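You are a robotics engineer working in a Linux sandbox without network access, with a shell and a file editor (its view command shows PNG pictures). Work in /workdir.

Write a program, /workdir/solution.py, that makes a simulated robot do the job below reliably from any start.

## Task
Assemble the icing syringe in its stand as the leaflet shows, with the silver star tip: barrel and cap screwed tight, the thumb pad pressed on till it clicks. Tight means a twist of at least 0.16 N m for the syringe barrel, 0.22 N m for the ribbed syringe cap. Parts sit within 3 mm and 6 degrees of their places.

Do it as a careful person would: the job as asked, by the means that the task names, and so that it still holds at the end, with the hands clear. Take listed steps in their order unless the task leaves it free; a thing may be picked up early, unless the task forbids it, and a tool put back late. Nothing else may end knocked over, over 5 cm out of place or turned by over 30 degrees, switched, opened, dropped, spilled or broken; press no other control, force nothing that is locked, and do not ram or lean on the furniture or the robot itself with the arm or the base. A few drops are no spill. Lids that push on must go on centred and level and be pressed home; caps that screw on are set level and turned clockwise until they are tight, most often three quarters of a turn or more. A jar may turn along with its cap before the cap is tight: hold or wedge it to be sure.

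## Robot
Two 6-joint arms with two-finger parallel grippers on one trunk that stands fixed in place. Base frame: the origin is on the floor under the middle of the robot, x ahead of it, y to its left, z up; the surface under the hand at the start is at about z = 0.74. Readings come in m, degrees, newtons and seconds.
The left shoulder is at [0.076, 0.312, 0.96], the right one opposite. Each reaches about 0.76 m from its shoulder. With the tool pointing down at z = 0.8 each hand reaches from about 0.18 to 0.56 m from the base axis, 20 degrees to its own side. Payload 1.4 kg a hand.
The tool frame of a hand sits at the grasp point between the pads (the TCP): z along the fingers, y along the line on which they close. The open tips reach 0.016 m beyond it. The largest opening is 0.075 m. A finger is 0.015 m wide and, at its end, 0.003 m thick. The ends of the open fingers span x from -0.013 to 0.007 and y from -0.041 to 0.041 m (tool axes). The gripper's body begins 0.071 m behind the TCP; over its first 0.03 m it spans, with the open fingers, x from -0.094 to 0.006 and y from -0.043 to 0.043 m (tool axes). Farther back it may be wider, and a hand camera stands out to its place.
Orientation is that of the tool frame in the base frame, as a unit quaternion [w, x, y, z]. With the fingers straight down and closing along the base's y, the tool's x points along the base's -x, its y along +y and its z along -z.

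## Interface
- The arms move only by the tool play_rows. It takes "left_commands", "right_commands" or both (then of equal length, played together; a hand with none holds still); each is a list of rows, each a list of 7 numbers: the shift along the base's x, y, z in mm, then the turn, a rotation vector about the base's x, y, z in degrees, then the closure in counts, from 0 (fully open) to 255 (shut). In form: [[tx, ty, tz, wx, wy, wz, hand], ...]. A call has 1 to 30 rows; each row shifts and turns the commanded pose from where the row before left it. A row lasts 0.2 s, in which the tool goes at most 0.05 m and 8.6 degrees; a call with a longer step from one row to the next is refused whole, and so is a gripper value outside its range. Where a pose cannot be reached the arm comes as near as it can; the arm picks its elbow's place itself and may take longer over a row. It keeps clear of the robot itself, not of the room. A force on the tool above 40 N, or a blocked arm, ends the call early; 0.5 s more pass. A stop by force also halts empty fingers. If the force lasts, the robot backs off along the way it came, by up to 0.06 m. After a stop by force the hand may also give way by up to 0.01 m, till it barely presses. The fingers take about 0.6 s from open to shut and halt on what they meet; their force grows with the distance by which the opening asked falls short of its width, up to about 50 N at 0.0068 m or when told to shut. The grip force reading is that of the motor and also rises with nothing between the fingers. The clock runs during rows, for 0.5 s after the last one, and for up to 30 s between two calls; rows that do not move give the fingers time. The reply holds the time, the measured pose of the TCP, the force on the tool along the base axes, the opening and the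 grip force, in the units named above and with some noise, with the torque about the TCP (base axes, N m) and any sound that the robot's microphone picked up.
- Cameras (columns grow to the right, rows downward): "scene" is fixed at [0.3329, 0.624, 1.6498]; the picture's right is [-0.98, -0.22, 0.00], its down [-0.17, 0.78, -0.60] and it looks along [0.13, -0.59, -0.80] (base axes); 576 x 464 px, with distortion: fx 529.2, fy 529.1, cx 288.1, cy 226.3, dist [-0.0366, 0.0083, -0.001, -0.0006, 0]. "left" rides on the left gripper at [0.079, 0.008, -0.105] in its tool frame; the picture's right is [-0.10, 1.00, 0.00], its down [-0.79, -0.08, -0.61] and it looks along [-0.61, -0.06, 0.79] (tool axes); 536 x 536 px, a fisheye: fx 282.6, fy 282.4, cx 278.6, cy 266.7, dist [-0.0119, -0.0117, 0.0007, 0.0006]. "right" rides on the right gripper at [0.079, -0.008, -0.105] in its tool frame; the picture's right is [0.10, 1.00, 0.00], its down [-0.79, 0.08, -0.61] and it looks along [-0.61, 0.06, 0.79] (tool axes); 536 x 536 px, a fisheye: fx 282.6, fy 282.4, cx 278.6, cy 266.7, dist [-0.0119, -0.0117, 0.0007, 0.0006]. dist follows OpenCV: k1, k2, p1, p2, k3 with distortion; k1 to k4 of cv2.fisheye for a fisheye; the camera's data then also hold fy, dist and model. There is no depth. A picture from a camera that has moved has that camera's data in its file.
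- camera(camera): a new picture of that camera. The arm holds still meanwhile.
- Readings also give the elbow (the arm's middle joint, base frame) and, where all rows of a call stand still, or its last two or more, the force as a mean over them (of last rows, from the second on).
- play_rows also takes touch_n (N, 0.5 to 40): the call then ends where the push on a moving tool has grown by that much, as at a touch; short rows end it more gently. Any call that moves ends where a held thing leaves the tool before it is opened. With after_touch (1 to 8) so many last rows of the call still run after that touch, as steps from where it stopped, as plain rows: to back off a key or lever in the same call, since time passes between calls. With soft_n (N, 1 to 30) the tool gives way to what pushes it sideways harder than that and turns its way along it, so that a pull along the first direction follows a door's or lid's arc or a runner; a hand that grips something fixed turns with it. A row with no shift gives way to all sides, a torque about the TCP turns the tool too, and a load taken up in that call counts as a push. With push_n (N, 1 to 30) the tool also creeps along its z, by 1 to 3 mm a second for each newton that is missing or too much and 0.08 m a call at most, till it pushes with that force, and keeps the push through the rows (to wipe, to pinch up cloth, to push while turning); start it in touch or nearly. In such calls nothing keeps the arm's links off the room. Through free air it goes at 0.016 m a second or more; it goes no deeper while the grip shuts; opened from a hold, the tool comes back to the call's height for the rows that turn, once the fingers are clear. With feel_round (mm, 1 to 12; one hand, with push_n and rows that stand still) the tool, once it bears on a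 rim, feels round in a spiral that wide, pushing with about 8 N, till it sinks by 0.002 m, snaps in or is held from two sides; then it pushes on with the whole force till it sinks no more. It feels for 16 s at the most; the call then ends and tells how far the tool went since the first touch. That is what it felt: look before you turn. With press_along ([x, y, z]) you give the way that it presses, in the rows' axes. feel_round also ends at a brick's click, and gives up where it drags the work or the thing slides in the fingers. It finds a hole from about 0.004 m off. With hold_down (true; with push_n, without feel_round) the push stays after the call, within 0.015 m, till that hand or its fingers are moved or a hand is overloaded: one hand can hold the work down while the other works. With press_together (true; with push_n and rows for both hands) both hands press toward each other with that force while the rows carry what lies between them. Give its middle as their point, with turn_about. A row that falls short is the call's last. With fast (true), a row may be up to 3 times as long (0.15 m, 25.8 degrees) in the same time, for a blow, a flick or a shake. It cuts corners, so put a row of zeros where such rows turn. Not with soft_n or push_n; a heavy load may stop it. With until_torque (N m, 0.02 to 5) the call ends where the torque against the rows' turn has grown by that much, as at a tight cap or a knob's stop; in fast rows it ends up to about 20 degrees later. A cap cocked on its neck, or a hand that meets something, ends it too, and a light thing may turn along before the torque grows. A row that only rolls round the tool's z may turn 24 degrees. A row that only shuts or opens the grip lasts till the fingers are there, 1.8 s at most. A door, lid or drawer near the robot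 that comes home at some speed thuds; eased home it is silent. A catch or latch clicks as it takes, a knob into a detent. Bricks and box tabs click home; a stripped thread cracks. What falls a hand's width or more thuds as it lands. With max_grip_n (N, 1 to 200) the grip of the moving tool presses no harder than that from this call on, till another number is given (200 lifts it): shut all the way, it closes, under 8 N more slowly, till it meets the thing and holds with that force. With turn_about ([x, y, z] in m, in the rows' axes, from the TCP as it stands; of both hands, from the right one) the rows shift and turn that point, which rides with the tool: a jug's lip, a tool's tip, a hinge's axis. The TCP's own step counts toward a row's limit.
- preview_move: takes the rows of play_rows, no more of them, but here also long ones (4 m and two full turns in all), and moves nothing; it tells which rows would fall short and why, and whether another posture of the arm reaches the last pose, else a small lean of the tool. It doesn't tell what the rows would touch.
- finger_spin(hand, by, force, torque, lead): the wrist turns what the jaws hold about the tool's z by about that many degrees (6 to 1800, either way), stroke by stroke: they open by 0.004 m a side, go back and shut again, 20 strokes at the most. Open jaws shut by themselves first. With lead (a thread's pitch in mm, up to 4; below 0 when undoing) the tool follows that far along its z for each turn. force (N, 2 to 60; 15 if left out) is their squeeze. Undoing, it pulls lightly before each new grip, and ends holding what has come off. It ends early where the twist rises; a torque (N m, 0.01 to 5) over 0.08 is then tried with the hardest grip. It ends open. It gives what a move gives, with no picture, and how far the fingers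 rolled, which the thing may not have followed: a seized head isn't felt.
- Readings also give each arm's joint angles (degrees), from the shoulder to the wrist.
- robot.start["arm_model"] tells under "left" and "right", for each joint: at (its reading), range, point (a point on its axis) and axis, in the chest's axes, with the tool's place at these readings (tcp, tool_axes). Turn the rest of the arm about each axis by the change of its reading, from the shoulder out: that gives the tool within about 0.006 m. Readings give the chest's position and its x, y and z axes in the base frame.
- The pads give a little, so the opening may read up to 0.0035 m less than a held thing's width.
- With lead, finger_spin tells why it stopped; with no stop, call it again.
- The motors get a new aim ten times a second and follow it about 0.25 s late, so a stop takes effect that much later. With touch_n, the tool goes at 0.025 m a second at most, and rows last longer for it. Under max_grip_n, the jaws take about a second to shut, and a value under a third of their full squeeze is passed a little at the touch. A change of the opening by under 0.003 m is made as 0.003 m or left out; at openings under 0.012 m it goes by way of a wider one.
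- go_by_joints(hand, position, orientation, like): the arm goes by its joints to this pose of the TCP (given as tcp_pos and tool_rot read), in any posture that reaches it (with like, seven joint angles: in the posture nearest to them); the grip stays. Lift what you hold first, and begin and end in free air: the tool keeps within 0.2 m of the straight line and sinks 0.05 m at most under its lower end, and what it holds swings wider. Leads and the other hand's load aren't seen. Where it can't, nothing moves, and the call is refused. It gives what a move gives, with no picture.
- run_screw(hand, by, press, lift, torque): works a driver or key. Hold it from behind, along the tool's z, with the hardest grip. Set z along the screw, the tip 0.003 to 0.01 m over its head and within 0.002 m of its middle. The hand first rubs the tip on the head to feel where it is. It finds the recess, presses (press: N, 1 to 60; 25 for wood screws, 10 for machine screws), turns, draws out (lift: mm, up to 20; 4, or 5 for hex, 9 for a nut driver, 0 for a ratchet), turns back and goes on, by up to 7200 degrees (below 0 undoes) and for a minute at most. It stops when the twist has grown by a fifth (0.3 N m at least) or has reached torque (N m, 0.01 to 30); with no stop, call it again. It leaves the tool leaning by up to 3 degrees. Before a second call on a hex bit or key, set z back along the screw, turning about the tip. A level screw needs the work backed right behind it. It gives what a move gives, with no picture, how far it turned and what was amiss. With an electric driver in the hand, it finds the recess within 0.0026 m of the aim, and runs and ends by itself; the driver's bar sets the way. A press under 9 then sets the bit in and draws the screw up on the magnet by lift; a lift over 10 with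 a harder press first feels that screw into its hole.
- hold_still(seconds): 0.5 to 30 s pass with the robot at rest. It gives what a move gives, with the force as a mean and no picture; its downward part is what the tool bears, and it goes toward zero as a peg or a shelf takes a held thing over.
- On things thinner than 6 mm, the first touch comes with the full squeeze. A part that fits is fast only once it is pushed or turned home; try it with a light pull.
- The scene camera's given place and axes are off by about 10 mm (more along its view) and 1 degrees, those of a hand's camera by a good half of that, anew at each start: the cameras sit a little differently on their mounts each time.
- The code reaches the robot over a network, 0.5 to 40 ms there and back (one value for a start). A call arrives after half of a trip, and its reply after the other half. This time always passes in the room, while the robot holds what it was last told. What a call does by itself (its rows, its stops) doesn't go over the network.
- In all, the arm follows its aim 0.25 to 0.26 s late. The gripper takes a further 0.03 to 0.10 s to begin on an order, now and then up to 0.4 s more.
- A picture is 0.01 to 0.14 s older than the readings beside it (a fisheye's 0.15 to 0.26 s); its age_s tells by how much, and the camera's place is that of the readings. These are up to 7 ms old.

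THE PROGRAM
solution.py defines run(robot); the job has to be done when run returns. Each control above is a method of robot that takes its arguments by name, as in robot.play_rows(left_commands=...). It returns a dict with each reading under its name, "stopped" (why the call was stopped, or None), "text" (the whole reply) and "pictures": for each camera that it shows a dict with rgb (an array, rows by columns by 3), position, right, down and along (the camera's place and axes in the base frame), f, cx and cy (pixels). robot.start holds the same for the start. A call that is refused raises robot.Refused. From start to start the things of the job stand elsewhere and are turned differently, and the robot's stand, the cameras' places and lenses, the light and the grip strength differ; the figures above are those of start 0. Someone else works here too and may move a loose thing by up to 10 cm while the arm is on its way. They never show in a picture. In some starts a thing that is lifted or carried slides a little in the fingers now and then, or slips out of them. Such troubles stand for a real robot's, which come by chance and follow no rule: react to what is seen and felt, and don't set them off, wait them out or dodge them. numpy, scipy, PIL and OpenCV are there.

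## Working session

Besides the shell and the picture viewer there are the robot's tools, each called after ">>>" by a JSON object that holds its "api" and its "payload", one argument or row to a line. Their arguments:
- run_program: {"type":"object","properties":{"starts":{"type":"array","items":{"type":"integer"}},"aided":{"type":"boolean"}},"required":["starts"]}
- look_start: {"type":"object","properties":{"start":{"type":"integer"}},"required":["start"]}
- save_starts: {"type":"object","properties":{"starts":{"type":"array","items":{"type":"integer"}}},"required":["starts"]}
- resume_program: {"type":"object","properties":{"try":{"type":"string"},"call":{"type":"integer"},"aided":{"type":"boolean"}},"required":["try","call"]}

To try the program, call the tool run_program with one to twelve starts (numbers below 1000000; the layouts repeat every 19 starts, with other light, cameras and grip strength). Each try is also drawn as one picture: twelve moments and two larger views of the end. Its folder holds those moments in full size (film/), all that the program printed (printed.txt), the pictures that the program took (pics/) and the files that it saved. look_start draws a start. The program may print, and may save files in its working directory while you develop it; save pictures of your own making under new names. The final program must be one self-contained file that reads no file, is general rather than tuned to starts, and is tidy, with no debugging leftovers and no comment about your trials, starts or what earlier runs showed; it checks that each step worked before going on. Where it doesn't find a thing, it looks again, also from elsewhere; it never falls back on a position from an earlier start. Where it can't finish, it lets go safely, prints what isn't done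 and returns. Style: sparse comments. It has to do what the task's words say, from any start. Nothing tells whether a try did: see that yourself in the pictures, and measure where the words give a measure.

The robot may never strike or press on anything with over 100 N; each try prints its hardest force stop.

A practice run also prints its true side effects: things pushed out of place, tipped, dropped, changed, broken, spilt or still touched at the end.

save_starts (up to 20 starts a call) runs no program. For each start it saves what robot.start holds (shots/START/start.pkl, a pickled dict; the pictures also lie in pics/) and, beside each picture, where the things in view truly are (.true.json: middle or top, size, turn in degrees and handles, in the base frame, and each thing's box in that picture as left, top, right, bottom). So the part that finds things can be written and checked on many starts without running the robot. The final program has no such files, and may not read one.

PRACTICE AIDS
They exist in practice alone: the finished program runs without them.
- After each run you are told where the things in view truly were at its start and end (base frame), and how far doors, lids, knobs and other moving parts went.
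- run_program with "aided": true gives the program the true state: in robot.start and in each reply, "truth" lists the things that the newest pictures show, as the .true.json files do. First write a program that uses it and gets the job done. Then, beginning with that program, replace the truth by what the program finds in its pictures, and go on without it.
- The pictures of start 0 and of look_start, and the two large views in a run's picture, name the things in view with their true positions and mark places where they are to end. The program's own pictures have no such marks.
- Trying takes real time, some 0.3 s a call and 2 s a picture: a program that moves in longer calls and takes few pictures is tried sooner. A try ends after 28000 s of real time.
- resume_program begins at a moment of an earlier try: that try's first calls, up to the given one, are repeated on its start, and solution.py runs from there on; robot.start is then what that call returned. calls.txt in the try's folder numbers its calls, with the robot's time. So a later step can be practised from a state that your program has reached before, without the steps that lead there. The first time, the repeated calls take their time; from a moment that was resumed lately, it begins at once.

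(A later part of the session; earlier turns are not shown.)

```bash
cd /workdir; cat src/geo.py src/chain.py src/lens.py src/shape.py
```

```text
import cv2
import numpy as np
from scipy import ndimage
from scipy.linalg import block_diag
from scipy.spatial.transform import Rotation

X, Y, Z = np.eye(3)
DOWN = np.diag([-1.0, 1.0, -1.0])
rad, deg, norm = np.radians, np.degrees, np.linalg.norm


def unit(v):
    v = np.asarray(v, float)
    return v / np.maximum(norm(v, axis=-1, keepdims=True), 1e-12)


def rot(v):
    return Rotation.from_rotvec(v).as_matrix()


def rotvec(R):
    return Rotation.from_matrix(R).as_rotvec()


def spin(axis, angle):
    K, a = np.cross(np.eye(3), axis), np.asarray(angle)[..., None, None]
    return np.eye(3) + np.sin(a) * K + (1 - np.cos(a)) * (K @ K)


def angle(a, b):
    return deg(np.arccos(np.clip(np.sum(unit(a) * unit(b), -1), -1, 1)))


def align(a, b):
    """The least rotation that takes direction a to direction b."""
    c = np.cross(a, b)
    if norm(c) < 1e-9:
        c = np.cross(a, X if abs(a[0]) < 0.9 else Y)
    return rot(unit(c) * rad(angle(a, b)))


def pose(R=np.eye(3), p=(0, 0, 0)):
    R, p = np.asarray(R, float), np.asarray(p, float)
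    T = np.zeros(np.broadcast_shapes(R.shape[:-2], p.shape[:-1]) + (4, 4))
    T[..., :3, :3], T[..., :3, 3], T[..., 3, 3] = R, p, 1
    return T


def inv(T):
    R = np.swapaxes(T[..., :3, :3], -1, -2)
    return pose(R, -(R @ T[..., :3, 3:])[..., 0])


def apply(T, P):
    return np.asarray(P) @ np.swapaxes(T[..., :3, :3], -1, -2) + (T[:3, 3] if T.ndim == 2 else T[..., None, :3, 3])


def shifted(T, d):
    return pose(T[..., :3, :3], T[..., :3, 3] + d)


def nudged(T, d):
    """T shifted by d[:3] and turned about its own origin by d[3:], both in the outer frame."""
    return pose(rot(d[3:]) @ T[:3, :3], T[:3, 3] + d[:3])


def offset(A, B):
    """The nudge that takes pose A to pose B."""
    return np.r_[B[:3, 3] - A[:3, 3], rotvec(B[:3, :3] @ A[:3, :3].T)]


def leaning(heading, lean, roll=0.0):
    """Tool axes with the fingers leaning from straight down toward a heading (degrees)."""
    return spin(Z, rad(heading)) @ spin(Y, -rad(lean)) @ DOWN @ spin(Z, rad(roll))


def twists(R, p):
    """Shifts along the axes R and turns about them at p, as motions of the whole space."""
    return np.block([[R, np.cross(p, R.T).T], [np.zeros((3, 3)), R]])


def ramp(x, a, b):
    return np.float32(np.clip((x - a) / (b - a), 0, 1))


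def spread(mm, degrees):
    """Standard deviations of a pose."""
    return np.r_[np.ones(3) * mm / 1000, np.ones(3) * rad(degrees)]
from geo import *


class Chain:
    """Closed-form kinematics of one arm, in angles that mean the same for both arms."""
    USED = [0, 1, 3, 4, 5, 6]
    ZERO = rad([0, 0, 90, 90, 90, 0])
    SHOULDER = np.array([0.02, 0.96])
    UPPER, FORE, WRIST = 0.264, np.array([0.245, 0.06]), 0.074
    TCP = np.array([0.044, 0.0, 0.1663])

    def __init__(self, model, side):
        self.base = np.array([*model['point'][0][:2], 0.0])
        self.sign = np.array([-1, 1, 1, 1, 1, 1] if side == 'left' else [1, 1, 1, 1, -1, -1])
        self.range = np.sort((rad(model['range'])[self.USED].T - self.ZERO) * self.sign, axis=0)

    def angles(self, reading):
        return (rad(reading)[self.USED] - self.ZERO) * self.sign

    def links(self, q):
        """Points on and directions of the six joint axes, and the tool's pose."""
        q = np.moveaxis(np.asarray(q, float), -1, 0)
        R1 = spin(Z, q[0])
        R2, R3, R4 = (R1 @ spin(Y, a) for a in np.cumsum(q[1:4], axis=0))
        R5 = R4 @ spin(X, q[4])
        R = R5 @ spin(Z, q[5]) @ DOWN
        shoulder = self.base + R1 @ [self.SHOULDER[0], 0, self.SHOULDER[1]]
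        elbow = shoulder + R2 @ [0, 0, self.UPPER]
        pitch = elbow + R3 @ [self.FORE[0], 0, self.FORE[1]]
        wrist = pitch - R4 @ [0, 0, self.WRIST]
        points = np.stack([self.base + 0 * wrist, shoulder, elbow, pitch, wrist, wrist], -2)
        axes = np.stack([R1 @ Z, R1 @ Y, R1 @ Y, R1 @ Y, R4 @ X, R5 @ Z], -2)
        return points, axes, pose(R, wrist + R @ self.TCP)

    def forward(self, q):
        return self.links(q)[2]

    def jacobian(self, q):
        points, axes, T = self.links(q)
        return np.vstack([np.cross(axes, T[:3, 3] - points).T, axes.T])

    def inverse(self, T, error=0):
        """Joint angles, and how many degrees they keep from their limits (negative: out of reach)."""
        R = T[..., :3, :3]
        wrist = T[..., :3, 3] - R @ self.TCP - self.base
        heading = np.arctan2(wrist[..., 1], wrist[..., 0])
        M = spin(Z, -heading) @ R @ DOWN
        pitch = np.arctan2(M[..., 0, 2], M[..., 2, 2])
        yaw = -np.arcsin(np.clip(M[..., 1, 2], -1, 1))
        roll = np.arctan2(M[..., 1, 0], M[..., 1, 1])
        r = norm(wrist[..., :2], axis=-1) + self.WRIST * np.sin(pitch) - self.SHOULDER[0]
        h = wrist[..., 2] + self.WRIST * np.cos(pitch) - self.SHOULDER[1]
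        fore = norm(self.FORE)
        cos = (r * r + h * h - self.UPPER ** 2 - fore ** 2) / (2 * self.UPPER * fore)
        bend = np.arccos(np.clip(cos, -1, 1))
        shoulder = np.arctan2(r, h) - np.arctan2(fore * np.sin(bend), self.UPPER + fore * np.cos(bend))
        elbow = bend - np.arctan2(*self.FORE)
        q = np.stack([heading, shoulder, elbow, pitch - shoulder - elbow, yaw, roll], -1) - error
        slack = deg(np.minimum(q - self.range[0], self.range[1] - q).min(-1))
        stretch = np.where(cos < 1, (deg(bend) - 16) / 2, -8 - 100 * (cos - 1))
        return q, np.minimum(slack, np.minimum(stretch, 200 * (norm(wrist[..., :2], axis=-1) - 0.07)))
from geo import *


class Lens:
    def __init__(self, pic):
        self.f = np.array([pic['f'], pic['fy']])
        self.c = np.array([pic['cx'], pic['cy']])
        self.k = np.r_[np.asarray(pic['dist'])[3::-1], 1]

    def project(self, P):
        r = np.maximum(norm(P[..., :2], axis=-1), 1e-9)
        t = np.minimum(np.arctan2(r, P[..., 2]), 1.5)
        return self.c + self.f * P[..., :2] * (t * np.polyval(self.k, t * t) / r)[..., None]

    def rays(self, uv):
        m = (np.asarray(uv, float) - self.c) / self.f
        d = np.maximum(norm(m, axis=-1), 1e-9)
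        t = d
        for _ in range(6):
            t = d / np.polyval(self.k, t * t)
        return np.concatenate([m * (np.sin(t) / d)[..., None], np.cos(t)[..., None]], -1)


def camera_pose(pic):
    R = np.array([pic['right'], pic['down'], pic['along']]).T
    return pose(Rotation.from_matrix(R).as_matrix(), pic['position'])
from geo import *


class Shape:
    """A solid of turned and extruded pieces (given in mm): its edges, and a voxel grid for what it hides."""

    def __init__(self, turned=(), prisms=(), cuts=(), lines=(), step=1.5, voxel=0.5, clear=False):
        self.step, self.voxel, self.clear = step, voxel, clear
        self.creases, self.cones = [], []
        for profile, *at in turned:
            self._turn(np.array(profile, float), np.array([*(at[0] if at else (0, 0)), 0.0]))
        for outline, z0, z1 in prisms:
            self._extrude(np.array(outline, float), z0, z1, 1)
        for outline, z0, z1 in cuts:
            self._extrude(np.array(outline, float), z0, z1, -1)
        for r, z in lines:
            e = self._circle(r)
            self._add(r * e + z * Z, np.cross(Z, e), e, e, 2)
        P, tangent, n1, n2, kind, edge = map(np.concatenate, zip(*self.creases))
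        self.cones = np.array(self.cones).reshape(-1, 8) / ([1000] * 5 + [1] * 3)
        self.box = np.array([P.min(0), P.max(0)]) / 1000
        self._fill(turned, prisms, cuts)
        P, e = P / 1000, 0.0015 * voxel
        real = np.where(kind == 1, self.holds(P + e * unit(n1 - n2)) & self.holds(P + e * unit(n2 - n1)),
                        self.holds(P - e * (n1 + n2)))
        self.P, self.tangent, self.n1, self.n2, self.kind, self.edge = (v[real] for v in (P, tangent, n1, n2, kind, edge))
        self._hollow()

    def _circle(self, r):
        a = np.linspace(0, 2 * np.pi, max(12, int(2 * np.pi * r / self.step)), endpoint=False)
        return np.stack([np.cos(a), np.sin(a), 0 * a], -1)

    def _add(self, P, tangent, n1, n2, kind):
        one = np.ones(len(P), int)
        self.creases.append([P, tangent + 0 * P, n1 + 0 * P, n2 + 0 * P, kind * one, len(self.creases) * one])

    def _turn(self, profile, at):
        d = np.roll(profile, -1, 0) - profile
        normals = unit(d[:, ::-1] * [1, -1])
        for i, (r, z) in enumerate(profile):
            a, b = normals[i - 1], normals[i]
            if r > 0:
                e = self._circle(r)
                self._add(at + r * e + z * Z, np.cross(Z, e), a[0] * e + a[1] * Z, b[0] * e + b[1] * Z,
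                          int(a[0] * b[1] < a[1] * b[0]))
            n = int(norm(d[i]) / self.step) if b[0] > 0.2 else 0
            for t in (np.arange(n) + 0.5) / max(n, 1):
                self.cones.append([*at, *(profile[i] + t * d[i]), *b, len(self.creases) - 1])

    def _extrude(self, outline, z0, z1, side):
        d = np.roll(outline, -1, 0) - outline
        normals = side * unit(np.c_[d[:, 1], -d[:, 0], 0 * d[:, 0]])
        for i, corner in enumerate(outline):
            n = max(1, int(norm(d[i]) / self.step))
            P = np.c_[corner + np.outer((np.arange(n) + 0.5) / n, d[i]), np.zeros(n)]
            self._add(P + z1 * Z, unit([*d[i], 0]), normals[i], Z, 0)
            self._add(P + z0 * Z, unit([*d[i], 0]), normals[i], -side * Z, int(side < 0))
            n = int((z1 - z0) / self.step)
            P = np.r_[corner, 0] + np.outer(z0 + (np.arange(n) + 0.5) / max(n, 1) * (z1 - z0), Z)
            self._add(P, Z, normals[i - 1], normals[i], int(side * np.cross(normals[i - 1], normals[i])[2] < 0))

    def _fill(self, turned, prisms, cuts):
        self.low, high = self.box * 1000 + [[-2 * self.voxel], [2 * self.voxel]]
        x, y, z = (np.arange(a, b, self.voxel) + self.voxel / 2 for a, b in zip(self.low, high))
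        grid = np.zeros((len(x), len(y), len(z)), bool)
        for profile, *at in turned:
            cx, cy = at[0] if at else (0, 0)
            r = np.round(np.hypot(x[:, None] - cx, y - cy) * 10).astype(int)
            section = np.zeros((r.max() + 1, 10 * int(z[-1] - z[0] + 2)), np.uint8)
            cv2.fillPoly(section, [np.int32(np.round((np.array(profile)[:, ::-1] - [z[0], 0]) * 10))], 1)
            grid |= (section[:, np.round((z - z[0]) * 10).astype(int)] > 0)[r]
        for pieces, value in ((prisms, True), (cuts, False)):
            for outline, z0, z1 in pieces:
                plan = np.zeros(grid.shape[:2], np.uint8)
                corners = (np.array(outline)[:, ::-1] - [y[0], x[0]]) / self.voxel
                cv2.fillPoly(plan, [np.int32(np.round(corners * 16))], 1, shift=4)
                grid[(plan > 0)[..., None] & (z > z0) & (z < z1)] = value
        self.grid = grid

    def _hollow(self):
        grid, self.grid = self.grid, ndimage.binary_erosion(self.grid)
        skin = (np.argwhere(grid & ~self.grid) + 0.5) * self.voxel + self.low
        self.skin = np.random.default_rng(0).permutation(skin)[:3000] / 1000

    def holds(self, P):
        i = np.clip(((P * 1000 - self.low) / self.voxel).astype(np.int32), 0, np.array(self.grid.shape) - 1)
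        return self.grid[i[..., 0], i[..., 1], i[..., 2]]

    def hides(self, P, eye):
        """Which of the points this solid hides from the eye."""
        d = unit(eye - P) + 1e-12
        a, b = (self.box[:, None] - P) / d
        near = np.maximum(np.minimum(a, b).max(1), 0.002 * self.voxel)
        far = np.minimum(np.maximum(a, b).min(1), norm(eye - P, axis=1))
        hit = near < far
        t = near[hit, None] + (far - near)[hit, None] * np.linspace(0, 1, 40) ** 1.3
        hit[hit] = self.holds(P[hit, None] + t[..., None] * d[hit, None]).any(1)
        return hit

    def contours(self, eye):
        """The edge points that the eye sees: place, tangent, outward side, kind (0 outline, 1 crease, 2 line), number."""
        to = unit(eye - self.P)
        f1, f2 = np.sum(to * self.n1, 1), np.sum(to * self.n2, 1)
        outline = (self.kind == 0) & (f1 * f2 < 0)
        crease = (np.minimum(f1, f2) > 0) & (np.sum(self.n1 * self.n2, 1) < 0.9)
        keep = outline | crease | ((self.kind == 2) & (f1 > 0.25))
        at, (r, z, nr, nz, number) = self.cones[:, :3], self.cones[:, 3:].T
        e = eye - at
        cos = (r * nr - nz * (e[:, 2] - z)) / (nr * np.maximum(np.hypot(e[:, 0], e[:, 1]), 1e-6))
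        found = [(self.P[keep], self.tangent[keep], (self.n1 + self.n2)[keep],
                  np.where(self.kind == 2, 2, ~outline)[keep], self.edge[keep])]
        for side in (-1, 1):
            a = np.arctan2(e[:, 1], e[:, 0]) + side * np.arccos(np.clip(cos, -1, 1))
            out = np.stack([np.cos(a), np.sin(a), 0 * a], -1)
            cone = (at + r[:, None] * out + np.outer(z, Z), np.outer(nr, Z) - nz[:, None] * out,
                    nr[:, None] * out + np.outer(nz, Z), np.zeros(len(a), int), 1000 + number.astype(int))
            found.append([v[abs(cos) < 1] for v in cone])
        found = [np.concatenate(v) for v in zip(*found)]
        seen = ~self.hides(found[0], eye) & ~self.holds(found[0] + unit(found[2]) * 0.003 * self.voxel)
        return [v[seen] for v in found]
```

```bash
cd /workdir; cat src/view.py src/parts.py src/hand.py
```

```text
from shape import *
from lens import *


def sample(image, uv):
    uv = np.float32(uv).reshape(-1, *uv.shape[-2:])
    return cv2.remap(image, uv[..., 0], uv[..., 1], cv2.INTER_LINEAR, borderMode=cv2.BORDER_REPLICATE)


class View:
    def __init__(self, pic):
        self.lens = Lens(pic)
        self.rgb = pic['rgb']
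        self.image = cv2.GaussianBlur(np.float32(pic['rgb']), (0, 0), 0.6)
        self.cast = np.zeros(3, np.float32)
        self.cues = {}
        self.read = camera_pose(pic)
        lit = cv2.GaussianBlur(self.image.max(2), (0, 0), 1)
        v, u = np.indices(lit.shape)
        self.free = np.float32((np.hypot(u - self.lens.c[0], v - self.lens.c[1]) < 290) & (v > 1) & (u > 1) & (u < lit.shape[1] - 2))

    def cue(self, colour):
        """How well each pixel fits a named colour, from 0 to 1."""
        if not self.cues:
            r, g, b = np.moveaxis(np.log(self.image + 12) - self.cast, 2, 0)
            u, w = r - g, b - g
            self.cues = dict(blue=ramp(w - u, -0.02, 0.12) * ramp(u, 0.1, 0) * ramp(g, 3.7, 4.0),
                             wood=ramp(u - w, 0.2, 0.3) * ramp(u, -0.02, 0.05) * ramp(u, 0.33, 0.23),
                             pink=ramp(u, 0.22, 0.38) * ramp(w, -0.25, -0.1),
                             green=ramp(u, 0.03, -0.05) * ramp(w, -0.18, -0.33),
                             white=ramp(u - w, 0.33, 0.22) * ramp(u - w, -0.14, -0.04) * ramp(abs(u), 0.2, 0.12)
                             * ramp(g, 4.2, 4.55),
                             dark=ramp(np.maximum(r, b), 4.45, 4.2))
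        return self.cues.get(colour)

    def edges(self, C, contours, reach, cue=None, free=None):
        """Look across each contour point for its edge. C is the camera's pose in the points' frame.
        Gives the points, the pixel shift per metre of their motion, the shift found and how sure it is."""
        P, tangent, out, kind = contours[:4]
        probes = P + np.concatenate([np.stack([0 * P, tangent, out]), 0 * P + np.eye(3)[:, None]]) * 1e-4
        uv = self.lens.project(apply(inv(C), probes))
        along = unit(uv[1] - uv[0])
        across = along[:, ::-1] * [1, -1]
        across *= np.where(np.sum(across * (uv[2] - uv[0]), 1) < 0, -1, 1)[:, None]
        gain = np.sum((uv[3:] - uv[0]) * across, -1).T / 1e-4
        h = 0.5 if reach < 7 else 1.0
        s = np.arange(-np.ceil(reach) - 2, np.ceil(reach) + 2.01, h)
        line = uv[0][:, None] + s[:, None] * across[:, None]
        profile = sum(sample(self.image, line + k * along[:, None]) for k in (-1.2, 0, 1.2)) / 3
        level = ndimage.uniform_filter1d(profile.mean(2), int(8 / h) + 1, axis=1) + 25
        d = np.gradient(profile, h, axis=1)
        grey = d.mean(2)
        strength = np.sqrt(grey ** 2 + 3 * np.sum((d - grey[..., None]) ** 2, 2)) / level
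        ridge = ndimage.gaussian_filter1d(profile.mean(2), 0.9 / h, axis=1, order=2) / h ** 2 / level
        strength = np.where(kind[:, None] == 2, 2.5 * np.maximum(ridge, 0), strength)
        merit = strength / (strength + 0.06)
        if cue is not None:
            c, k = sample(cue, line), int(2 / h)
            inside, outside = np.roll(c, k, 1), np.roll(c, -k, 1)
            merit *= np.where(kind[:, None] == 0, (0.15 + 0.85 * inside) * (1 - 0.7 * outside), 0.6)
        peak = (strength > np.roll(strength, 1, 1)) & (strength >= np.roll(strength, -1, 1)) & (abs(s) <= reach)
        merit *= peak * (sample(self.free if free is None else free, line) > 0.99)
        i = np.argmax(merit * np.exp(-(s / reach) ** 2), 1).clip(1, len(s) - 2)
        n = np.arange(len(P))
        a, b, c = (strength[n, i + k] for k in (-1, 0, 1))
        shift = s[i] + h * np.clip(0.5 * (a - c) / np.minimum(a - 2 * b + c, -1e-9), -1, 1)
        return P, gain, shift, merit[n, i]


def normal_equations(rows, shift, weight, reach):
    """Robust least squares of edge shifts: the information matrix and vector."""
    weight = weight / (1 + (shift / (0.4 * reach)) ** 2) / (0.5 * reach) ** 2
    return rows.T @ (rows * weight[:, None]), rows.T @ (weight * shift)
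from shape import *

TABLE, BOARD = 0.74, 0.75


def polygon(r, n, start=0.0):
    return [(r * np.cos(a), r * np.sin(a)) for a in start + np.arange(n) * 2 * np.pi / n]


def hexagon(flats):
    return polygon(flats / np.sqrt(3), 6, np.pi / 6)


def rectangle(x0, x1, y0, y1):
    return [(x0, y0), (x1, y0), (x1, y1), (x0, y1)]


def wings(r, w, reach):
    a = np.arcsin(w / r)
    half = [(reach - w + w * np.cos(t), w * np.sin(t)) for t in np.linspace(-np.pi / 2, np.pi / 2, 13)]
    half += [(r * np.cos(t), r * np.sin(t)) for t in np.linspace(a, np.pi - a, 25)]
    return half + [(-x, -y) for x, y in half]


def shapes():
    posts = [([(0, 11), (3.7, 11), (3.7, 54), (0, 54)], p) for p in polygon(26.2, 6)]
    return {
        'table': Shape(prisms=[(rectangle(-322, 490, -681, 681), -40, -10)], step=15, voxel=5),
        'board': Shape(prisms=[(rectangle(-69.2, 69.2, -399.2, 399.2), -10, 0)], step=6, voxel=2),
        'block': Shape(prisms=[(rectangle(-20.1, 20.1, 162.2, 255.4), 0, 36)], step=2.5, voxel=1),
        'plain tip': Shape([([(0, 36), (9, 36), (9, 48), (12, 48), (12, 57), (8.5, 57), (8.5, 40), (0, 40)], (0, 237))]),
        'stand': Shape([([(0, 0), (60, 0), (60, 14.5), (0, 14.5)],),
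                        ([(13.8, 52), (32.1, 52), (32.1, 64), (18, 64), (18, 56), (13.8, 56)],)] + posts,
                       cuts=[(hexagon(40.5), 56, 64.01)], step=2),
        'nose': Shape([([(9.3, 0), (13, 0), (13, 18), (16.7, 18), (16.7, 29.9), (9.3, 29.9)],)],
                      [(hexagon(40), 0, 19.7)], [(polygon(9.6, 24), -1, 19.9)]),
        'tip': Shape([([(0, 0), (5.4, 0), (9.2, 35), (9.2, 44.1), (12, 44.1), (12, 53), (8.5, 53), (7, 20), (0, 20)],)]),
        'barrel': Shape([([(0, 0), (22, 0), (22, 92.3), (19.4, 92.3), (19.4, 112), (0, 112)],)],
                        lines=[(22, 25.4 + 14.06 * i) for i in range(5)], clear=True),
        'roll': Shape([([(0, 0), (13.4, 0), (16, 4), (16, 58), (13.4, 62), (0, 62)],)]),
        'plunger': Shape([([(0, 0), (14.5, 0), (16.5, 3), (16.5, 8.9), (6, 8.9), (6, 76), (3.9, 76), (3.9, 82),
                            (2.8, 84), (0, 84)],)]),
        'grip': Shape(prisms=[(wings(25.5, 9.2, 53), 0, 9)], cuts=[(polygon(19.6, 60), 0, 9)]),
        'cap': Shape([([(20, 0), (24.5, 0), (24.5, 17), (6.2, 17), (6.2, 15), (20, 15)],)]),
        'pad': Shape([([(4.4, 0), (8.8, 0), (8.8, 6), (16, 10.2), (16, 19.9), (0, 19.9), (0, 10), (4.4, 10)],)], step=1.2)}


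COLOURS = {'table': 'wood', 'board': 'blue', 'block': 'white', 'nose': 'pink', 'roll': 'green', 'plunger': 'white',
           'grip': 'pink', 'cap': 'white', 'pad': 'pink'}
from view import *

OPEN = 0.075
MOUNTS = {'left': pose(rot(rad([-28.45, -31.3, 91.75])), [0.079, 0.0078, -0.1047]),
          'right': pose(rot(rad([-30.6, -27.7, 81.1])), [0.079, -0.0078, -0.1042])}
FINGER = np.array([[-43.5, 0, -40.4], [-17.8, 0, -0.7], [-4.2, 0, 15.1], [6.5, 0, 14.75], [6.9, 2.45, 14.5],
                   [7.1, 7.15, -12.5], [7.3, 22.8, -50.7]]) / 1000


def both_fingers(P, gap):
    P = P + [0, gap / 2, 0]
    return np.r_[P, P * [1, -1, 1]]


def hand_corners(gap):
    finger = np.array([[7, 0, 16], [7, 3, 16], [-6, 0, 16], [-6, 3, 16], [-18, 0, 0], [-18, 5, 0], [7, 24, -50],
                       [-55, 0, -33], [-55, 15, -33], [-94, 0, -48], [-94, 24, -50]]) / 1000
    a = np.arange(12) * np.pi / 6
    rings = [np.c_[r * np.cos(a) + x, r * np.sin(a), z + 0 * a] for x, r, z in
             ((-44, 51, -61), (-44, 35, -120), (-44, 35, -175), (82, 18, -108), (82, 18, -136))]
    return np.r_[both_fingers(finger, gap), np.concatenate(rings) / 1000]


def hand_distance(P, gap, camera=True):
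    """Roughly how far points in the tool's frame are from the hand."""
    x, y, z = np.moveaxis(np.float32(P) * 1000, -1, 0)
    y, r = abs(y) - gap * 500, np.hypot(x + 44, y)
    outer = np.minimum(y - 5.2 + 0.17 * z, 0.92 * (y - 2 + 0.42 * z))
    back = np.minimum(0.7 * (z - x - 20), 0.36 * (2.6 * z - x + 28))
    finger = np.maximum.reduce([-y, outer, y - 25, x - 7, back, -94 - x, z - 16, -70 - z])
    body = np.minimum(np.maximum.reduce([r - 51, z + 61, -101 - z]), np.maximum.reduce([r - 35, z + 70, -200 - z]))
    d = np.minimum(finger, body)
    if camera:
        d = np.minimum(d, norm(np.float32(P) * 1000 - np.float32([82, 0, -122]), axis=-1) - 20)
    return d / 1000


def hand_hides(P, eye, gap):
    """Which points the hand hides from another camera; all in the tool's frame."""
    d, t = unit(eye - P), np.full(len(P), 0.002)
    hidden = np.zeros(len(P), bool)
    for _ in range(14):
        step = hand_distance(P + t[:, None] * d, gap)
        hidden |= step < 0.0008
        t = np.minimum(t + np.maximum(step, 0.003), norm(eye - P, axis=1))
    return hidden


def hand_mask(view, mount, gap):
    """Where the picture shows the hand that carries its camera."""
    end = [[-45, 0, -40], [-18, 0, -0.7], [-4, 0, 15], [7, 0, 15], [7, 2.5, 15], [7, 7.2, -12.5], [7, 0, -12.5]]
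    root = [[7, 7.2, -12.5], [7, 0, -12.5], [-45, 0, -40], [7.5, 24, -50], [8, 25, -72], [8, 0, -72], [-60, 0, -72],
            [-60, 25, -72]]
    mask, t = np.zeros(view.free.shape, np.uint8), np.linspace(0, 1, 5)[:, None, None, None]
    for piece in (end, root):
        for P in np.split(both_fingers(np.array(piece) / 1000, gap), 2):
            P = (P * t + P[:, None] * (1 - t)).reshape(-1, 3)
            cv2.fillConvexPoly(mask, cv2.convexHull(np.int32(view.lens.project(apply(inv(mount), P)))), 1)
    uv = view.lens.project(apply(inv(mount), [[0.008, y, -0.062] for y in np.linspace(-0.062, 0.062, 15)]))
    cv2.fillPoly(mask, [np.int32(np.r_[uv, [[uv[-1, 0], 600], [uv[0, 0], 600]]])], 1)
    return cv2.dilate(mask, np.ones((5, 5), np.uint8))


def fit_mount(views, side):
    """The camera's true place on the hand, from the outline of the open fingers."""
    sides = np.array([[0, -1, 0], [0, -1, 0], [0, -1, 1], [0, 0, 1], [0, 1, 0], [0, 1, 0]], float)
    P, tangent, out = [], [], []
    for a, b, facing in zip(FINGER, FINGER[1:], sides):
        n = max(2, int(norm(b - a) / 0.0015))
        P += list(a + np.outer((np.arange(n) + 0.5) / n, b - a))
        tangent, out = tangent + [unit(b - a)] * n, out + [facing] * n
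    outline = [both_fingers(np.array(P), OPEN), both_fingers(np.array(tangent), 0), both_fingers(np.array(out), 0),
               np.zeros(2 * len(P), int)]
    x, sigma = np.zeros(6), spread(5, 0.4)
    for reach in (25, 25, 20, 12, 8, 6, 4, 3, 2, 2, 2):
        C, H, g = nudged(MOUNTS[side], x), np.diag(sigma ** -2), -x / sigma ** 2
        for view in views:
            P, gain, shift, weight = view.edges(C, outline, reach, ramp(view.image.max(2), 85, 55))
            h, b = normal_equations(-np.c_[gain, np.cross(P - C[:3, 3], gain)], shift, weight, reach)
            H, g = H + h, g + b
        x += np.linalg.solve(H, g)
    return nudged(MOUNTS[side], x)
```

```bash
cd /workdir; cat src/belief.py src/arm.py; cat truth.py dv.py
```

```text
from parts import *
from hand import *


class Belief:
    """One Gaussian over the errors of the arms and the poses of the things."""

    def __init__(self):
        self.x, self.P = np.zeros(0), np.zeros((0, 0))

    def claim(self, sigma):
        self.x, self.P = np.r_[self.x, 0 * sigma], block_diag(self.P, np.diag(sigma ** 2))
        return slice(len(self.x) - len(sigma), len(self.x))

    def fade(self, slot, keep, sigma):
        self.x[slot] *= keep
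        self.P[slot] *= np.reshape(keep, (-1, 1))
        self.P[:, slot] *= keep
        self.P[slot, slot] += np.diag(sigma ** 2)


class Thing:
    def __init__(self, name, shape, belief):
        self.name, self.shape, self.belief = name, shape, belief
        self.colour = COLOURS.get(name)
        self.middle = shape.box.mean(0)
        self.size = norm(shape.skin - self.middle, axis=1).max()
        self.height = shape.box[1, 2]
        self.slot = belief.claim(np.zeros(6))
        self.base = self.parent = None
        self.fixed = False

    @property
    def known(self):
        return self.base is not None

    def put(self, T, sigma, parent=None):
        """Set the pose, given in the room's frame. The thing then rides on its parent, a thing or an arm."""
        self.parent = parent
        self.base = (T if parent is None else inv(parent.pose) @ T) @ pose(p=self.middle)
        self.belief.fade(self.slot, 0, sigma)

    def loosen(self, sigma):
        self.belief.fade(self.slot, 1, sigma)

    @property
    def pose(self):
        T = nudged(self.base, self.belief.x[self.slot]) @ pose(p=-self.middle)
        return T if self.parent is None else self.parent.pose @ T

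    @property
    def centre(self):
        return apply(self.pose, self.middle)

    def jacobian(self):
        J = np.zeros((6, len(self.belief.x))) if self.parent is None else self.parent.jacobian()
        J[:, self.slot] = twists(np.eye(3) if self.parent is None else self.parent.pose[:3, :3], self.centre)
        return J


class Sighting:
    """The edges of one solid in one picture."""

    def __init__(self, view, thing, screens=()):
        self.view, self.thing, self.screens = view, thing, screens
        self.eye, self.reach, self.score, self.count = None, 40.0, 0.0, 0.0

    def outline(self, T, C):
        """The contour points in view, found anew when the viewpoint has changed."""
        C = inv(T) @ C
        if self.eye is None or angle(C[:3, 3] - self.thing.middle, self.eye - self.thing.middle) > 0.7:
            self.eye, shape = C[:3, 3], self.thing.shape
            points = shape.contours(self.eye)
            uv = self.view.lens.project(apply(inv(C), points[0]))
            keep = np.zeros(len(uv), bool) if not len(uv) else sample(self.view.free, uv)[0] > 0.5
            if self.thing.name == 'table':
                keep &= points[3] == 0
            for hides in self.screens:
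                if keep.any():
                    keep[keep] = ~hides(apply(T, points[0][keep]), apply(T, self.eye))
            self.points = [v[keep] for v in points]
            self.weight = np.minimum(1, 0.11 * shape.step / norm(self.points[0] - self.eye, axis=1))
            self.count = self.weight.sum()
        return self.points

    def measure(self, T, C, reach):
        """What the edges say about the solid's motion, as information on a twist of the room's frame."""
        points = self.outline(T, C)
        if self.count < 4:
            self.score = 0.0
            return np.zeros((6, 6)), np.zeros(6)
        P, gain, shift, merit = self.view.edges(inv(T) @ C, points, reach, self.view.cue(self.thing.colour))
        P, gain = apply(T, P), gain @ T[:3, :3].T
        self.rows = np.c_[gain, np.cross(P, gain)]
        plain = points[3] != 1
        self.score = np.average(np.minimum(merit / 0.3, 1) * np.exp(-shift ** 2), weights=self.weight * (plain + 0.3))
        weight = self.weight * merit * np.where(plain, 1, 0.6 if reach < 4 else 0.1)
        H, g = normal_equations(self.rows, shift, weight, reach)
        centre = apply(T, self.thing.middle)
        A = twists(np.eye(3), centre) * spread(0.7 * norm(centre - C[:3, 3]), 0.1)
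        K = np.linalg.inv(np.eye(6) + H @ A @ A.T)
        return K @ H, K @ g


def screen(thing):
    """A test for which points the thing hides from an eye."""
    back, shape = inv(thing.pose), thing.shape
    return lambda P, eye: shape.hides(apply(back, P), apply(back, eye))


def overlap(a, b, eye):
    near = [max(norm(t.centre - eye), t.size) for t in (a, b)]
    return angle(a.centre - eye, b.centre - eye) < deg(np.arcsin(a.size / near[0]) + np.arcsin(b.size / near[1]))


def absorb(belief, arm, sightings):
    """Update the belief from one picture. Things that do not show where they are expected are left out."""
    x0, P0 = belief.x.copy(), belief.P
    P, used = P0, list(sightings)
    for turn in range(14):
        C, moves = arm.pose @ arm.mount, arm.jacobian()
        H, g, before = np.zeros_like(P0), np.zeros_like(x0), belief.x
        for s in used:
            T, J = s.thing.pose, s.thing.jacobian() - moves
            if turn == 0:
                s.measure(T, C, 2)
            if s.count >= 4:
                doubt = np.sqrt(np.mean(np.sum(s.rows @ (J @ P @ J.T) * s.rows, 1)))
                s.reach = np.clip(2.5 * doubt, max(2, 0.6 * s.reach if turn else 3), s.reach)
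                h, b = s.measure(T, C, s.reach)
                trust = 1 if s.thing.colour or s.reach < 6 else 0.3
                H, g = H + trust * J.T @ h @ J, g + trust * J.T @ b
        P = np.linalg.solve(np.eye(len(x0)) + P0 @ H, P0)
        step = x0 + P @ (g + H @ (before - x0)) - before
        belief.x = before + step
        if all(s.reach == 2 for s in used if s.count >= 4):
            good = [s for s in used if s.score > 0.3]
            if len(good) == len(used) and step @ H @ step < 3:
                break
            used = good
    belief.P = (P + P.T) / 2
from belief import *
from chain import *


class Arm:
    """One arm. Poses are true ones in the room's frame; joint angles are those that the motors read."""
    STIFFNESS = np.array([80, 80, 80, 12, 10, 10])
    LEAD = rad([[0.4, 1.45, 1.3, 1.0, 0.8, 0.8], [0.4, 1.25, 0.8, 1.0, 0.8, 0.8]])
    GRAIN = rad([0.12, 0.3, 0.2, 0.3, 0.2, 0.2])
    DRIFT = rad([0.15, 0.05, 0.05, 0.5, 0.5, 0.35])
    PIVOT = pose(p=[0.5, 0, 0.8])

    def __init__(self, robot, side, belief):
        self.robot, self.side, self.belief = robot, side, belief
        self.sign = 1 if side == 'left' else -1
        self.chain = Chain(robot.start['arm_model'][side], side)
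        self.offsets = belief.claim(rad([0.5, 0.15, 0.15, 3, 1.5, 3]))
        self.drift = belief.claim(self.DRIFT)
        self.footing = belief.claim(spread(np.array([10, 4, 3]), 0.5))
        self.mount, self.cast = MOUNTS[side], np.zeros(3, np.float32)
        self.lead, self.closure, self.held = self.LEAD.copy(), 0, None
        self.read(robot.start)
        self.aim, self.seen_at = self.chain.forward(self.q), self.q

    def read(self, reply):
        self.reply = reply
        q = self.chain.angles(reply[self.side + '_joint angles'])
        J = self.chain.jacobian(q)[:3]
        miss = reply[self.side + '_tcp_pos'] - self.chain.forward(q)[:3, 3]
        self.q = q + J.T @ np.linalg.solve(J @ J.T + 0.01 * np.eye(3), miss)
        self.gap = reply[self.side + '_finger_gap']
        self.force = np.array(reply[self.side + '_force'])

    def errors(self):
        x = self.belief.x
        return nudged(self.PIVOT, x[self.footing]) @ inv(self.PIVOT), x[self.offsets] + x[self.drift]

    def links(self, q):
        W, error = self.errors()
        points, axes, T = self.chain.links(q + error)
        return apply(W, points), axes @ W[:3, :3].T, W @ T

    def solve(self, T):
        W, error = self.errors()
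        return self.chain.inverse(inv(W) @ T, error)

    @property
    def pose(self):
        return self.links(self.q)[2]

    def jacobian(self):
        points, axes, _ = self.links(self.q)
        J = np.zeros((6, len(self.belief.x)))
        J[:, self.offsets] = J[:, self.drift] = np.c_[np.cross(points, axes), axes].T
        J[:, self.footing] = twists(np.eye(3), self.PIVOT[:3, 3])
        return J

    def motion_at(self, point, q=None):
        """How a point that rides with the hand shifts, and the hand turns, with each joint."""
        points, axes, _ = self.links(self.q if q is None else q)
        return np.c_[np.cross(axes, point - points), axes].T

    def picture(self):
        view = View(self.robot.camera(camera=self.side)['pictures'][self.side])
        way = norm(self.q - self.seen_at)
        keep = np.full(6, np.exp(-way ** 2 - 0.2 * way))
        keep[0] *= 0.5 if abs(self.q - self.seen_at)[0] > rad(0.1) else 0.97
        self.belief.fade(self.drift, keep, self.DRIFT * np.sqrt(1.01 - keep ** 2))
        self.seen_at = self.q
        return view

    def play(self, commands, **options):
        """Play joint commands, one a row. Tells whether they all ran."""
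        rows, aims = [], [self.aim]
        for T in self.chain.forward(np.reshape(commands, (-1, 6))):
            d = offset(aims[-1], T)
            n = int(max(norm(d[:3]) / 0.045, deg(norm(d[3:])) / 8)) + 1
            rows += [[*map(float, d[:3] * 1000 / n), *map(float, deg(d[3:]) / n), self.closure]] * n
            aims += [nudged(aims[-1], d * (i + 1) / n) for i in range(n)]
        for i in range(0, len(rows), 30):
            reply = self.robot.play_rows(**{self.side + '_commands': rows[i:i + 30]}, **options)
            self.read(reply)
            self.aim = aims[min(i + 30, len(rows))]
            if reply['stopped'] or 'out of reach' in reply['text']:
                self.aim = self.chain.forward(self.q)
                return False
        return True

    def bridged(self, path):
        """Commands that lead each moving joint by as much as its friction makes it trail."""
        path = np.reshape(path, (-1, 6))
        commands, anchor, way = [], self.q, np.zeros(6)
        for k, q in enumerate(path):
            ahead = path[min(k + 1, len(path) - 1)] - anchor
            moves = abs(ahead) > self.GRAIN / 2
            way, anchor = np.where(moves, np.sign(ahead), way), np.where(moves, q, anchor)
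            commands.append(q + np.where(way > 0, self.lead[1], 0) - np.where(way < 0, self.lead[0], 0))
        return np.array(commands), way

    def follow(self, path, load=0, learn=True):
        """Go through joint angles; load is a further lead for each row, which makes the hand push."""
        path, start = np.reshape(path, (-1, 6)), self.q
        commands, way = self.bridged(path)
        commands = commands + load
        done = self.play(np.r_[commands, commands[-1:]])
        if done and learn:
            trail = (commands[-1] - self.q) * way
            for j in np.flatnonzero(way):
                i = int(way[j] > 0)
                self.lead[i, j] += 0.7 * (np.clip(trail[j], *(self.LEAD[i, j] * np.array([0.5, 2.2]))) - self.lead[i, j])
        return done

    def line(self, goal, step=0.008, start=None):
        """Joint angles along a straight line to a pose, and their least slack."""
        start = self.pose if start is None else start
        d = offset(start, goal)
        n = int(max(norm(d[:3]) / step, norm(d[3:]) / step * 0.15)) + 1
        path, slack = self.solve(np.array([nudged(start, d * (i + 1) / n) for i in range(n)]))
        return path, slack.min()

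    def sweep(self, goal, start=None):
        """Joint angles along an eased straight line of the joints."""
        start = self.q if start is None else start
        n = int(np.max(deg(abs(goal - start)) / [3, 3, 3, 5, 5, 7])) + 2
        t = np.arange(1, n + 1) / n
        return start + np.outer(0.6 * t + 0.4 * (0.5 - 0.5 * np.cos(np.pi * t)), goal - start)

    def settle(self, goal, point=None, allow=spread(1.2, 1.0), tries=5):
        """Bring a point of the hand within the allowed error, moving only such joints as help."""
        point = goal[:3, 3] if point is None else point
        choices = (np.arange(1, 64)[:, None] >> np.arange(6)) & 1
        for _ in range(tries):
            here = apply(self.pose @ inv(goal), point)
            miss = np.r_[point - here, offset(self.pose, goal)[3:]] / allow
            if abs(miss).max() < 1:
                return True
            J = self.motion_at(here) / allow[:, None] * choices[:, None]
            Jt = np.swapaxes(J, 1, 2)
            steps = np.linalg.solve(Jt @ J + np.eye(6) / rad(3) ** 2, (Jt @ miss)[..., None])
            cost = np.sum(((J @ steps)[..., 0] - miss) ** 2, 1) + np.sum((J * self.GRAIN * 0.6) ** 2, (1, 2))
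            cost += 1e3 * np.any((abs(steps[..., 0]) < 0.55 * self.GRAIN) & (choices > 0), 1)
            if cost.min() > 1e3 or not self.follow(self.q + steps[np.argmin(cost), :, 0]):
                break
        return False

    def relax(self):
        return self.play(self.q + (self.LEAD[1] - self.LEAD[0]) / 2)

    def set_gap(self, gap, newtons=200):
        self.closure = int(np.clip(round((OPEN - gap) / OPEN * 255), 0, 255))
        self.read(self.robot.play_rows(**{self.side + '_commands': [[0] * 6 + [self.closure]]}, max_grip_n=newtons))
import json,glob
def truth(s):
    d={}
    for c in ('scene','left','right'):
        for t in json.load(open(f'shots/{s}/pics/000_{c}.true.json'))['things']:
            d[t['name']]=t
    return d
if __name__=='__main__':
    names=list(truth(0))
    alln=set()
    for s in range(19): alln|=set(truth(s))
    for n in sorted(alln):
        print(n)
        for s in range(19):
            t=truth(s).get(n)
            print('  ',s,None if t is None else (t['centre'],t['size'],t['yaw'],t['tilt'],t['foot_top_z'],{k:v for k,v in t.items() if k not in('name','centre','size','yaw','tilt','foot_top_z','box')}))
from ex import *
from lens import *
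from mont import mont
def load(r): return pickle.load(open(f'/workdir/runs/{r}/shots.pkl','rb'))
def rectify(pic,target,half,size=400,T=None,up=Z):
    "pinhole view toward target; half = half width (m) at target"
    T=camera_pose(pic) if T is None else T
    d=target-T[:3,3];D=norm(d);z=d/D;x=unit(np.cross(z,up));y=np.cross(z,x)
    g=(np.arange(size)-size/2+.5)/(size/2)*half/D
    P=z+g[None,:,None]*x+g[:,None,None]*y
    uv=Lens(pic).project(P@T[:3,:3]).astype(np.float32)
    return cv2.remap(pic['rgb'][...,::-1].copy(),uv[...,0],uv[...,1],cv2.INTER_CUBIC)
def tr(s,name):
    for t in s['truth']:
        if name in t['name']: return t
from view import *
def box(w,d,cx=0,cy=0): return [(cx-w/2,cy-d/2),(cx+w/2,cy-d/2),(cx+w/2,cy+d/2),(cx-w/2,cy+d/2)]
def draw(img,lens,C,contours,sc=1,org=(0,0),col=None):
    uv=lens.project(apply(inv(C),contours[0]))
    for (u,v),k in zip(uv,contours[3]):
        x,y=int((u-org[0]+.5)*sc),int((v-org[1]+.5)*sc)
        if 0<=x<img.shape[1] and 0<=y<img.shape[0]: cv2.circle(img,(x,y),0 if sc<3 else 1,col or [(0,255,0),(0,255,255),(255,0,255)][k],-1)
def zoom(view,C,cs,size=400,pad=10,dots=True):
    uv=view.lens.project(apply(inv(C),cs[0]));lo=uv.min(0)-pad;hi=uv.max(0)+pad
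    w=(hi-lo).max();org=(lo+hi)/2-w/2;sc=size/w
    M=np.array([[1/sc,0,org[0]+.5/sc-.5],[0,1/sc,org[1]+.5/sc-.5]])
    im=cv2.warpAffine(view.rgb[...,::-1].copy(),M,(size,size),flags=cv2.INTER_CUBIC|cv2.WARP_INVERSE_MAP)
    if dots: draw(im,view.lens,C,cs,sc,org)
    return cv2.rotate(im,cv2.ROTATE_180)
NOM={'left':pose(rot(rad([-28.45,-31.3,91.75])),[0.079,0.0078,-0.1047]),'right':pose(rot(rad([-30.6,-27.7,81.1])),[0.079,-0.0078,-0.1042])}
FV=np.array([[-43.5,0,-40.4],[-17.8,0,-0.7],[-4.2,0,15.1],[6.5,0,14.75],[6.9,2.45,14.5],[7.1,7.15,-12.5],[7.3,22.8,-50.7]])/1000
def fcont(gap,V=FV):
    P=[];T=[];O=[]
    for sg in(-1,1):
        for i in range(len(V)-1):
            n=max(2,int(norm(V[i+1]-V[i])/0.0015))
            for t in (np.arange(n)+.5)/n:
                P.append((V[i]*(1-t)+t*V[i+1]+[0,gap/2,0])*[1,sg,1]);T.append(unit(V[i+1]-V[i])*[1,sg,1])
                O.append(np.array([[0,-1,0],[0,-1,0],[0,-1,1],[0,0,1],[0,1,0],[0,1,0]][i])*[1,sg,1])
    return [np.array(P),np.array(T),np.array(O,float),np.zeros(len(P),int)]
def mountfit(views,h,gap=0.075):
    m=np.zeros(6);cs=fcont(gap);sig=np.array([.005]*3+[.007]*3)
    for reach in [25,25,20,12,8,6,4,3,2,2,2]:
        H=np.diag(sig**-2);g=-m/sig**2;C=nudged(NOM[h],m)
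        for v in views:
            cue=np.float32(np.clip((85-v.image.max(2))/30,0,1))
            P,a,r,w=v.edges(C,cs,reach,cue);h_,g_=normal_equations(-np.c_[a,np.cross(P-C[:3,3],a)],r,w,reach);H+=h_;g+=g_
        m+=np.linalg.solve(H,g)
    return nudged(NOM[h],m),m
def handmask(v,M,gap):
    free=v.free.copy()
    fin=np.array([[-45,0,-40],[-18,0,-.7],[-4,0,15],[7,0,15],[7,2.5,15],[7,7.2,-12.5],[7,0,-12.5]])/1000
    fin2=np.array([[7,7.2,-12.5],[7,0,-12.5],[-45,0,-40],[7.5,24,-50],[8,25,-72],[8,0,-72],[-60,0,-72],[-60,25,-72]])/1000
    m=np.zeros(free.shape,np.uint8)
    for sg in(-1,1):
        for F in(fin,fin2):
            F=(F+[0,gap/2,0])*[1,sg,1]
            Q=(F[:,None,None]+np.linspace(0,1,5)[:,None]*(F[None,:,None]-F[:,None,None])).reshape(-1,3)
            cv2.fillConvexPoly(m,cv2.convexHull(np.int32(v.lens.project(apply(inv(M),Q)))),1)
    Q=np.array([[8,y,-62] for y in np.linspace(-62,62,15)])/1000
    uv=v.lens.project(apply(inv(M),Q));cv2.fillPoly(m,[np.int32(np.r_[uv,[[uv[-1,0],600],[uv[0,0],600]]])],1)
    return free*(1-cv2.dilate(m,np.ones((5,5),np.uint8)))
BOARD=Shape(prisms=[(box(140,800),-10,0)],step=5,voxel=2)
def blue(v):
    return np.float32(np.clip((v.log[...,2]-v.log[...,0]+0.1)/0.2,0,1))
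def boardfit(v,C,B,sig=np.array([.02]*3+[.1]*3),reaches=(45,45,30,20,12,8,5,4,3,2,2,2)):
    C0=inv(B)@C;m=np.zeros(6);cue=blue(v)
    for reach in reaches:
        C=nudged(C0,m);cs=BOARD.contours(C[:3,3])
        if reach>3.5: cs=[c[cs[3]==0] for c in cs]
        P,a,r,w=v.edges(C,cs,reach,cue)
        H,g=normal_equations(-np.c_[a,np.cross(P-C[:3,3],a)],r,w,reach)
        m+=np.linalg.solve(H+np.diag(sig**-2),g-m/sig**2)
    return B@nudged(C0,m),cs,r,w,H
def boardpose(s):
    from truth import truth
    t=truth(s).get('collared plain tip');c=t['centre'] if t else [0.572,0.137]
    return pose(np.eye(3),[c[0],c[1]-0.237,0.75])
```

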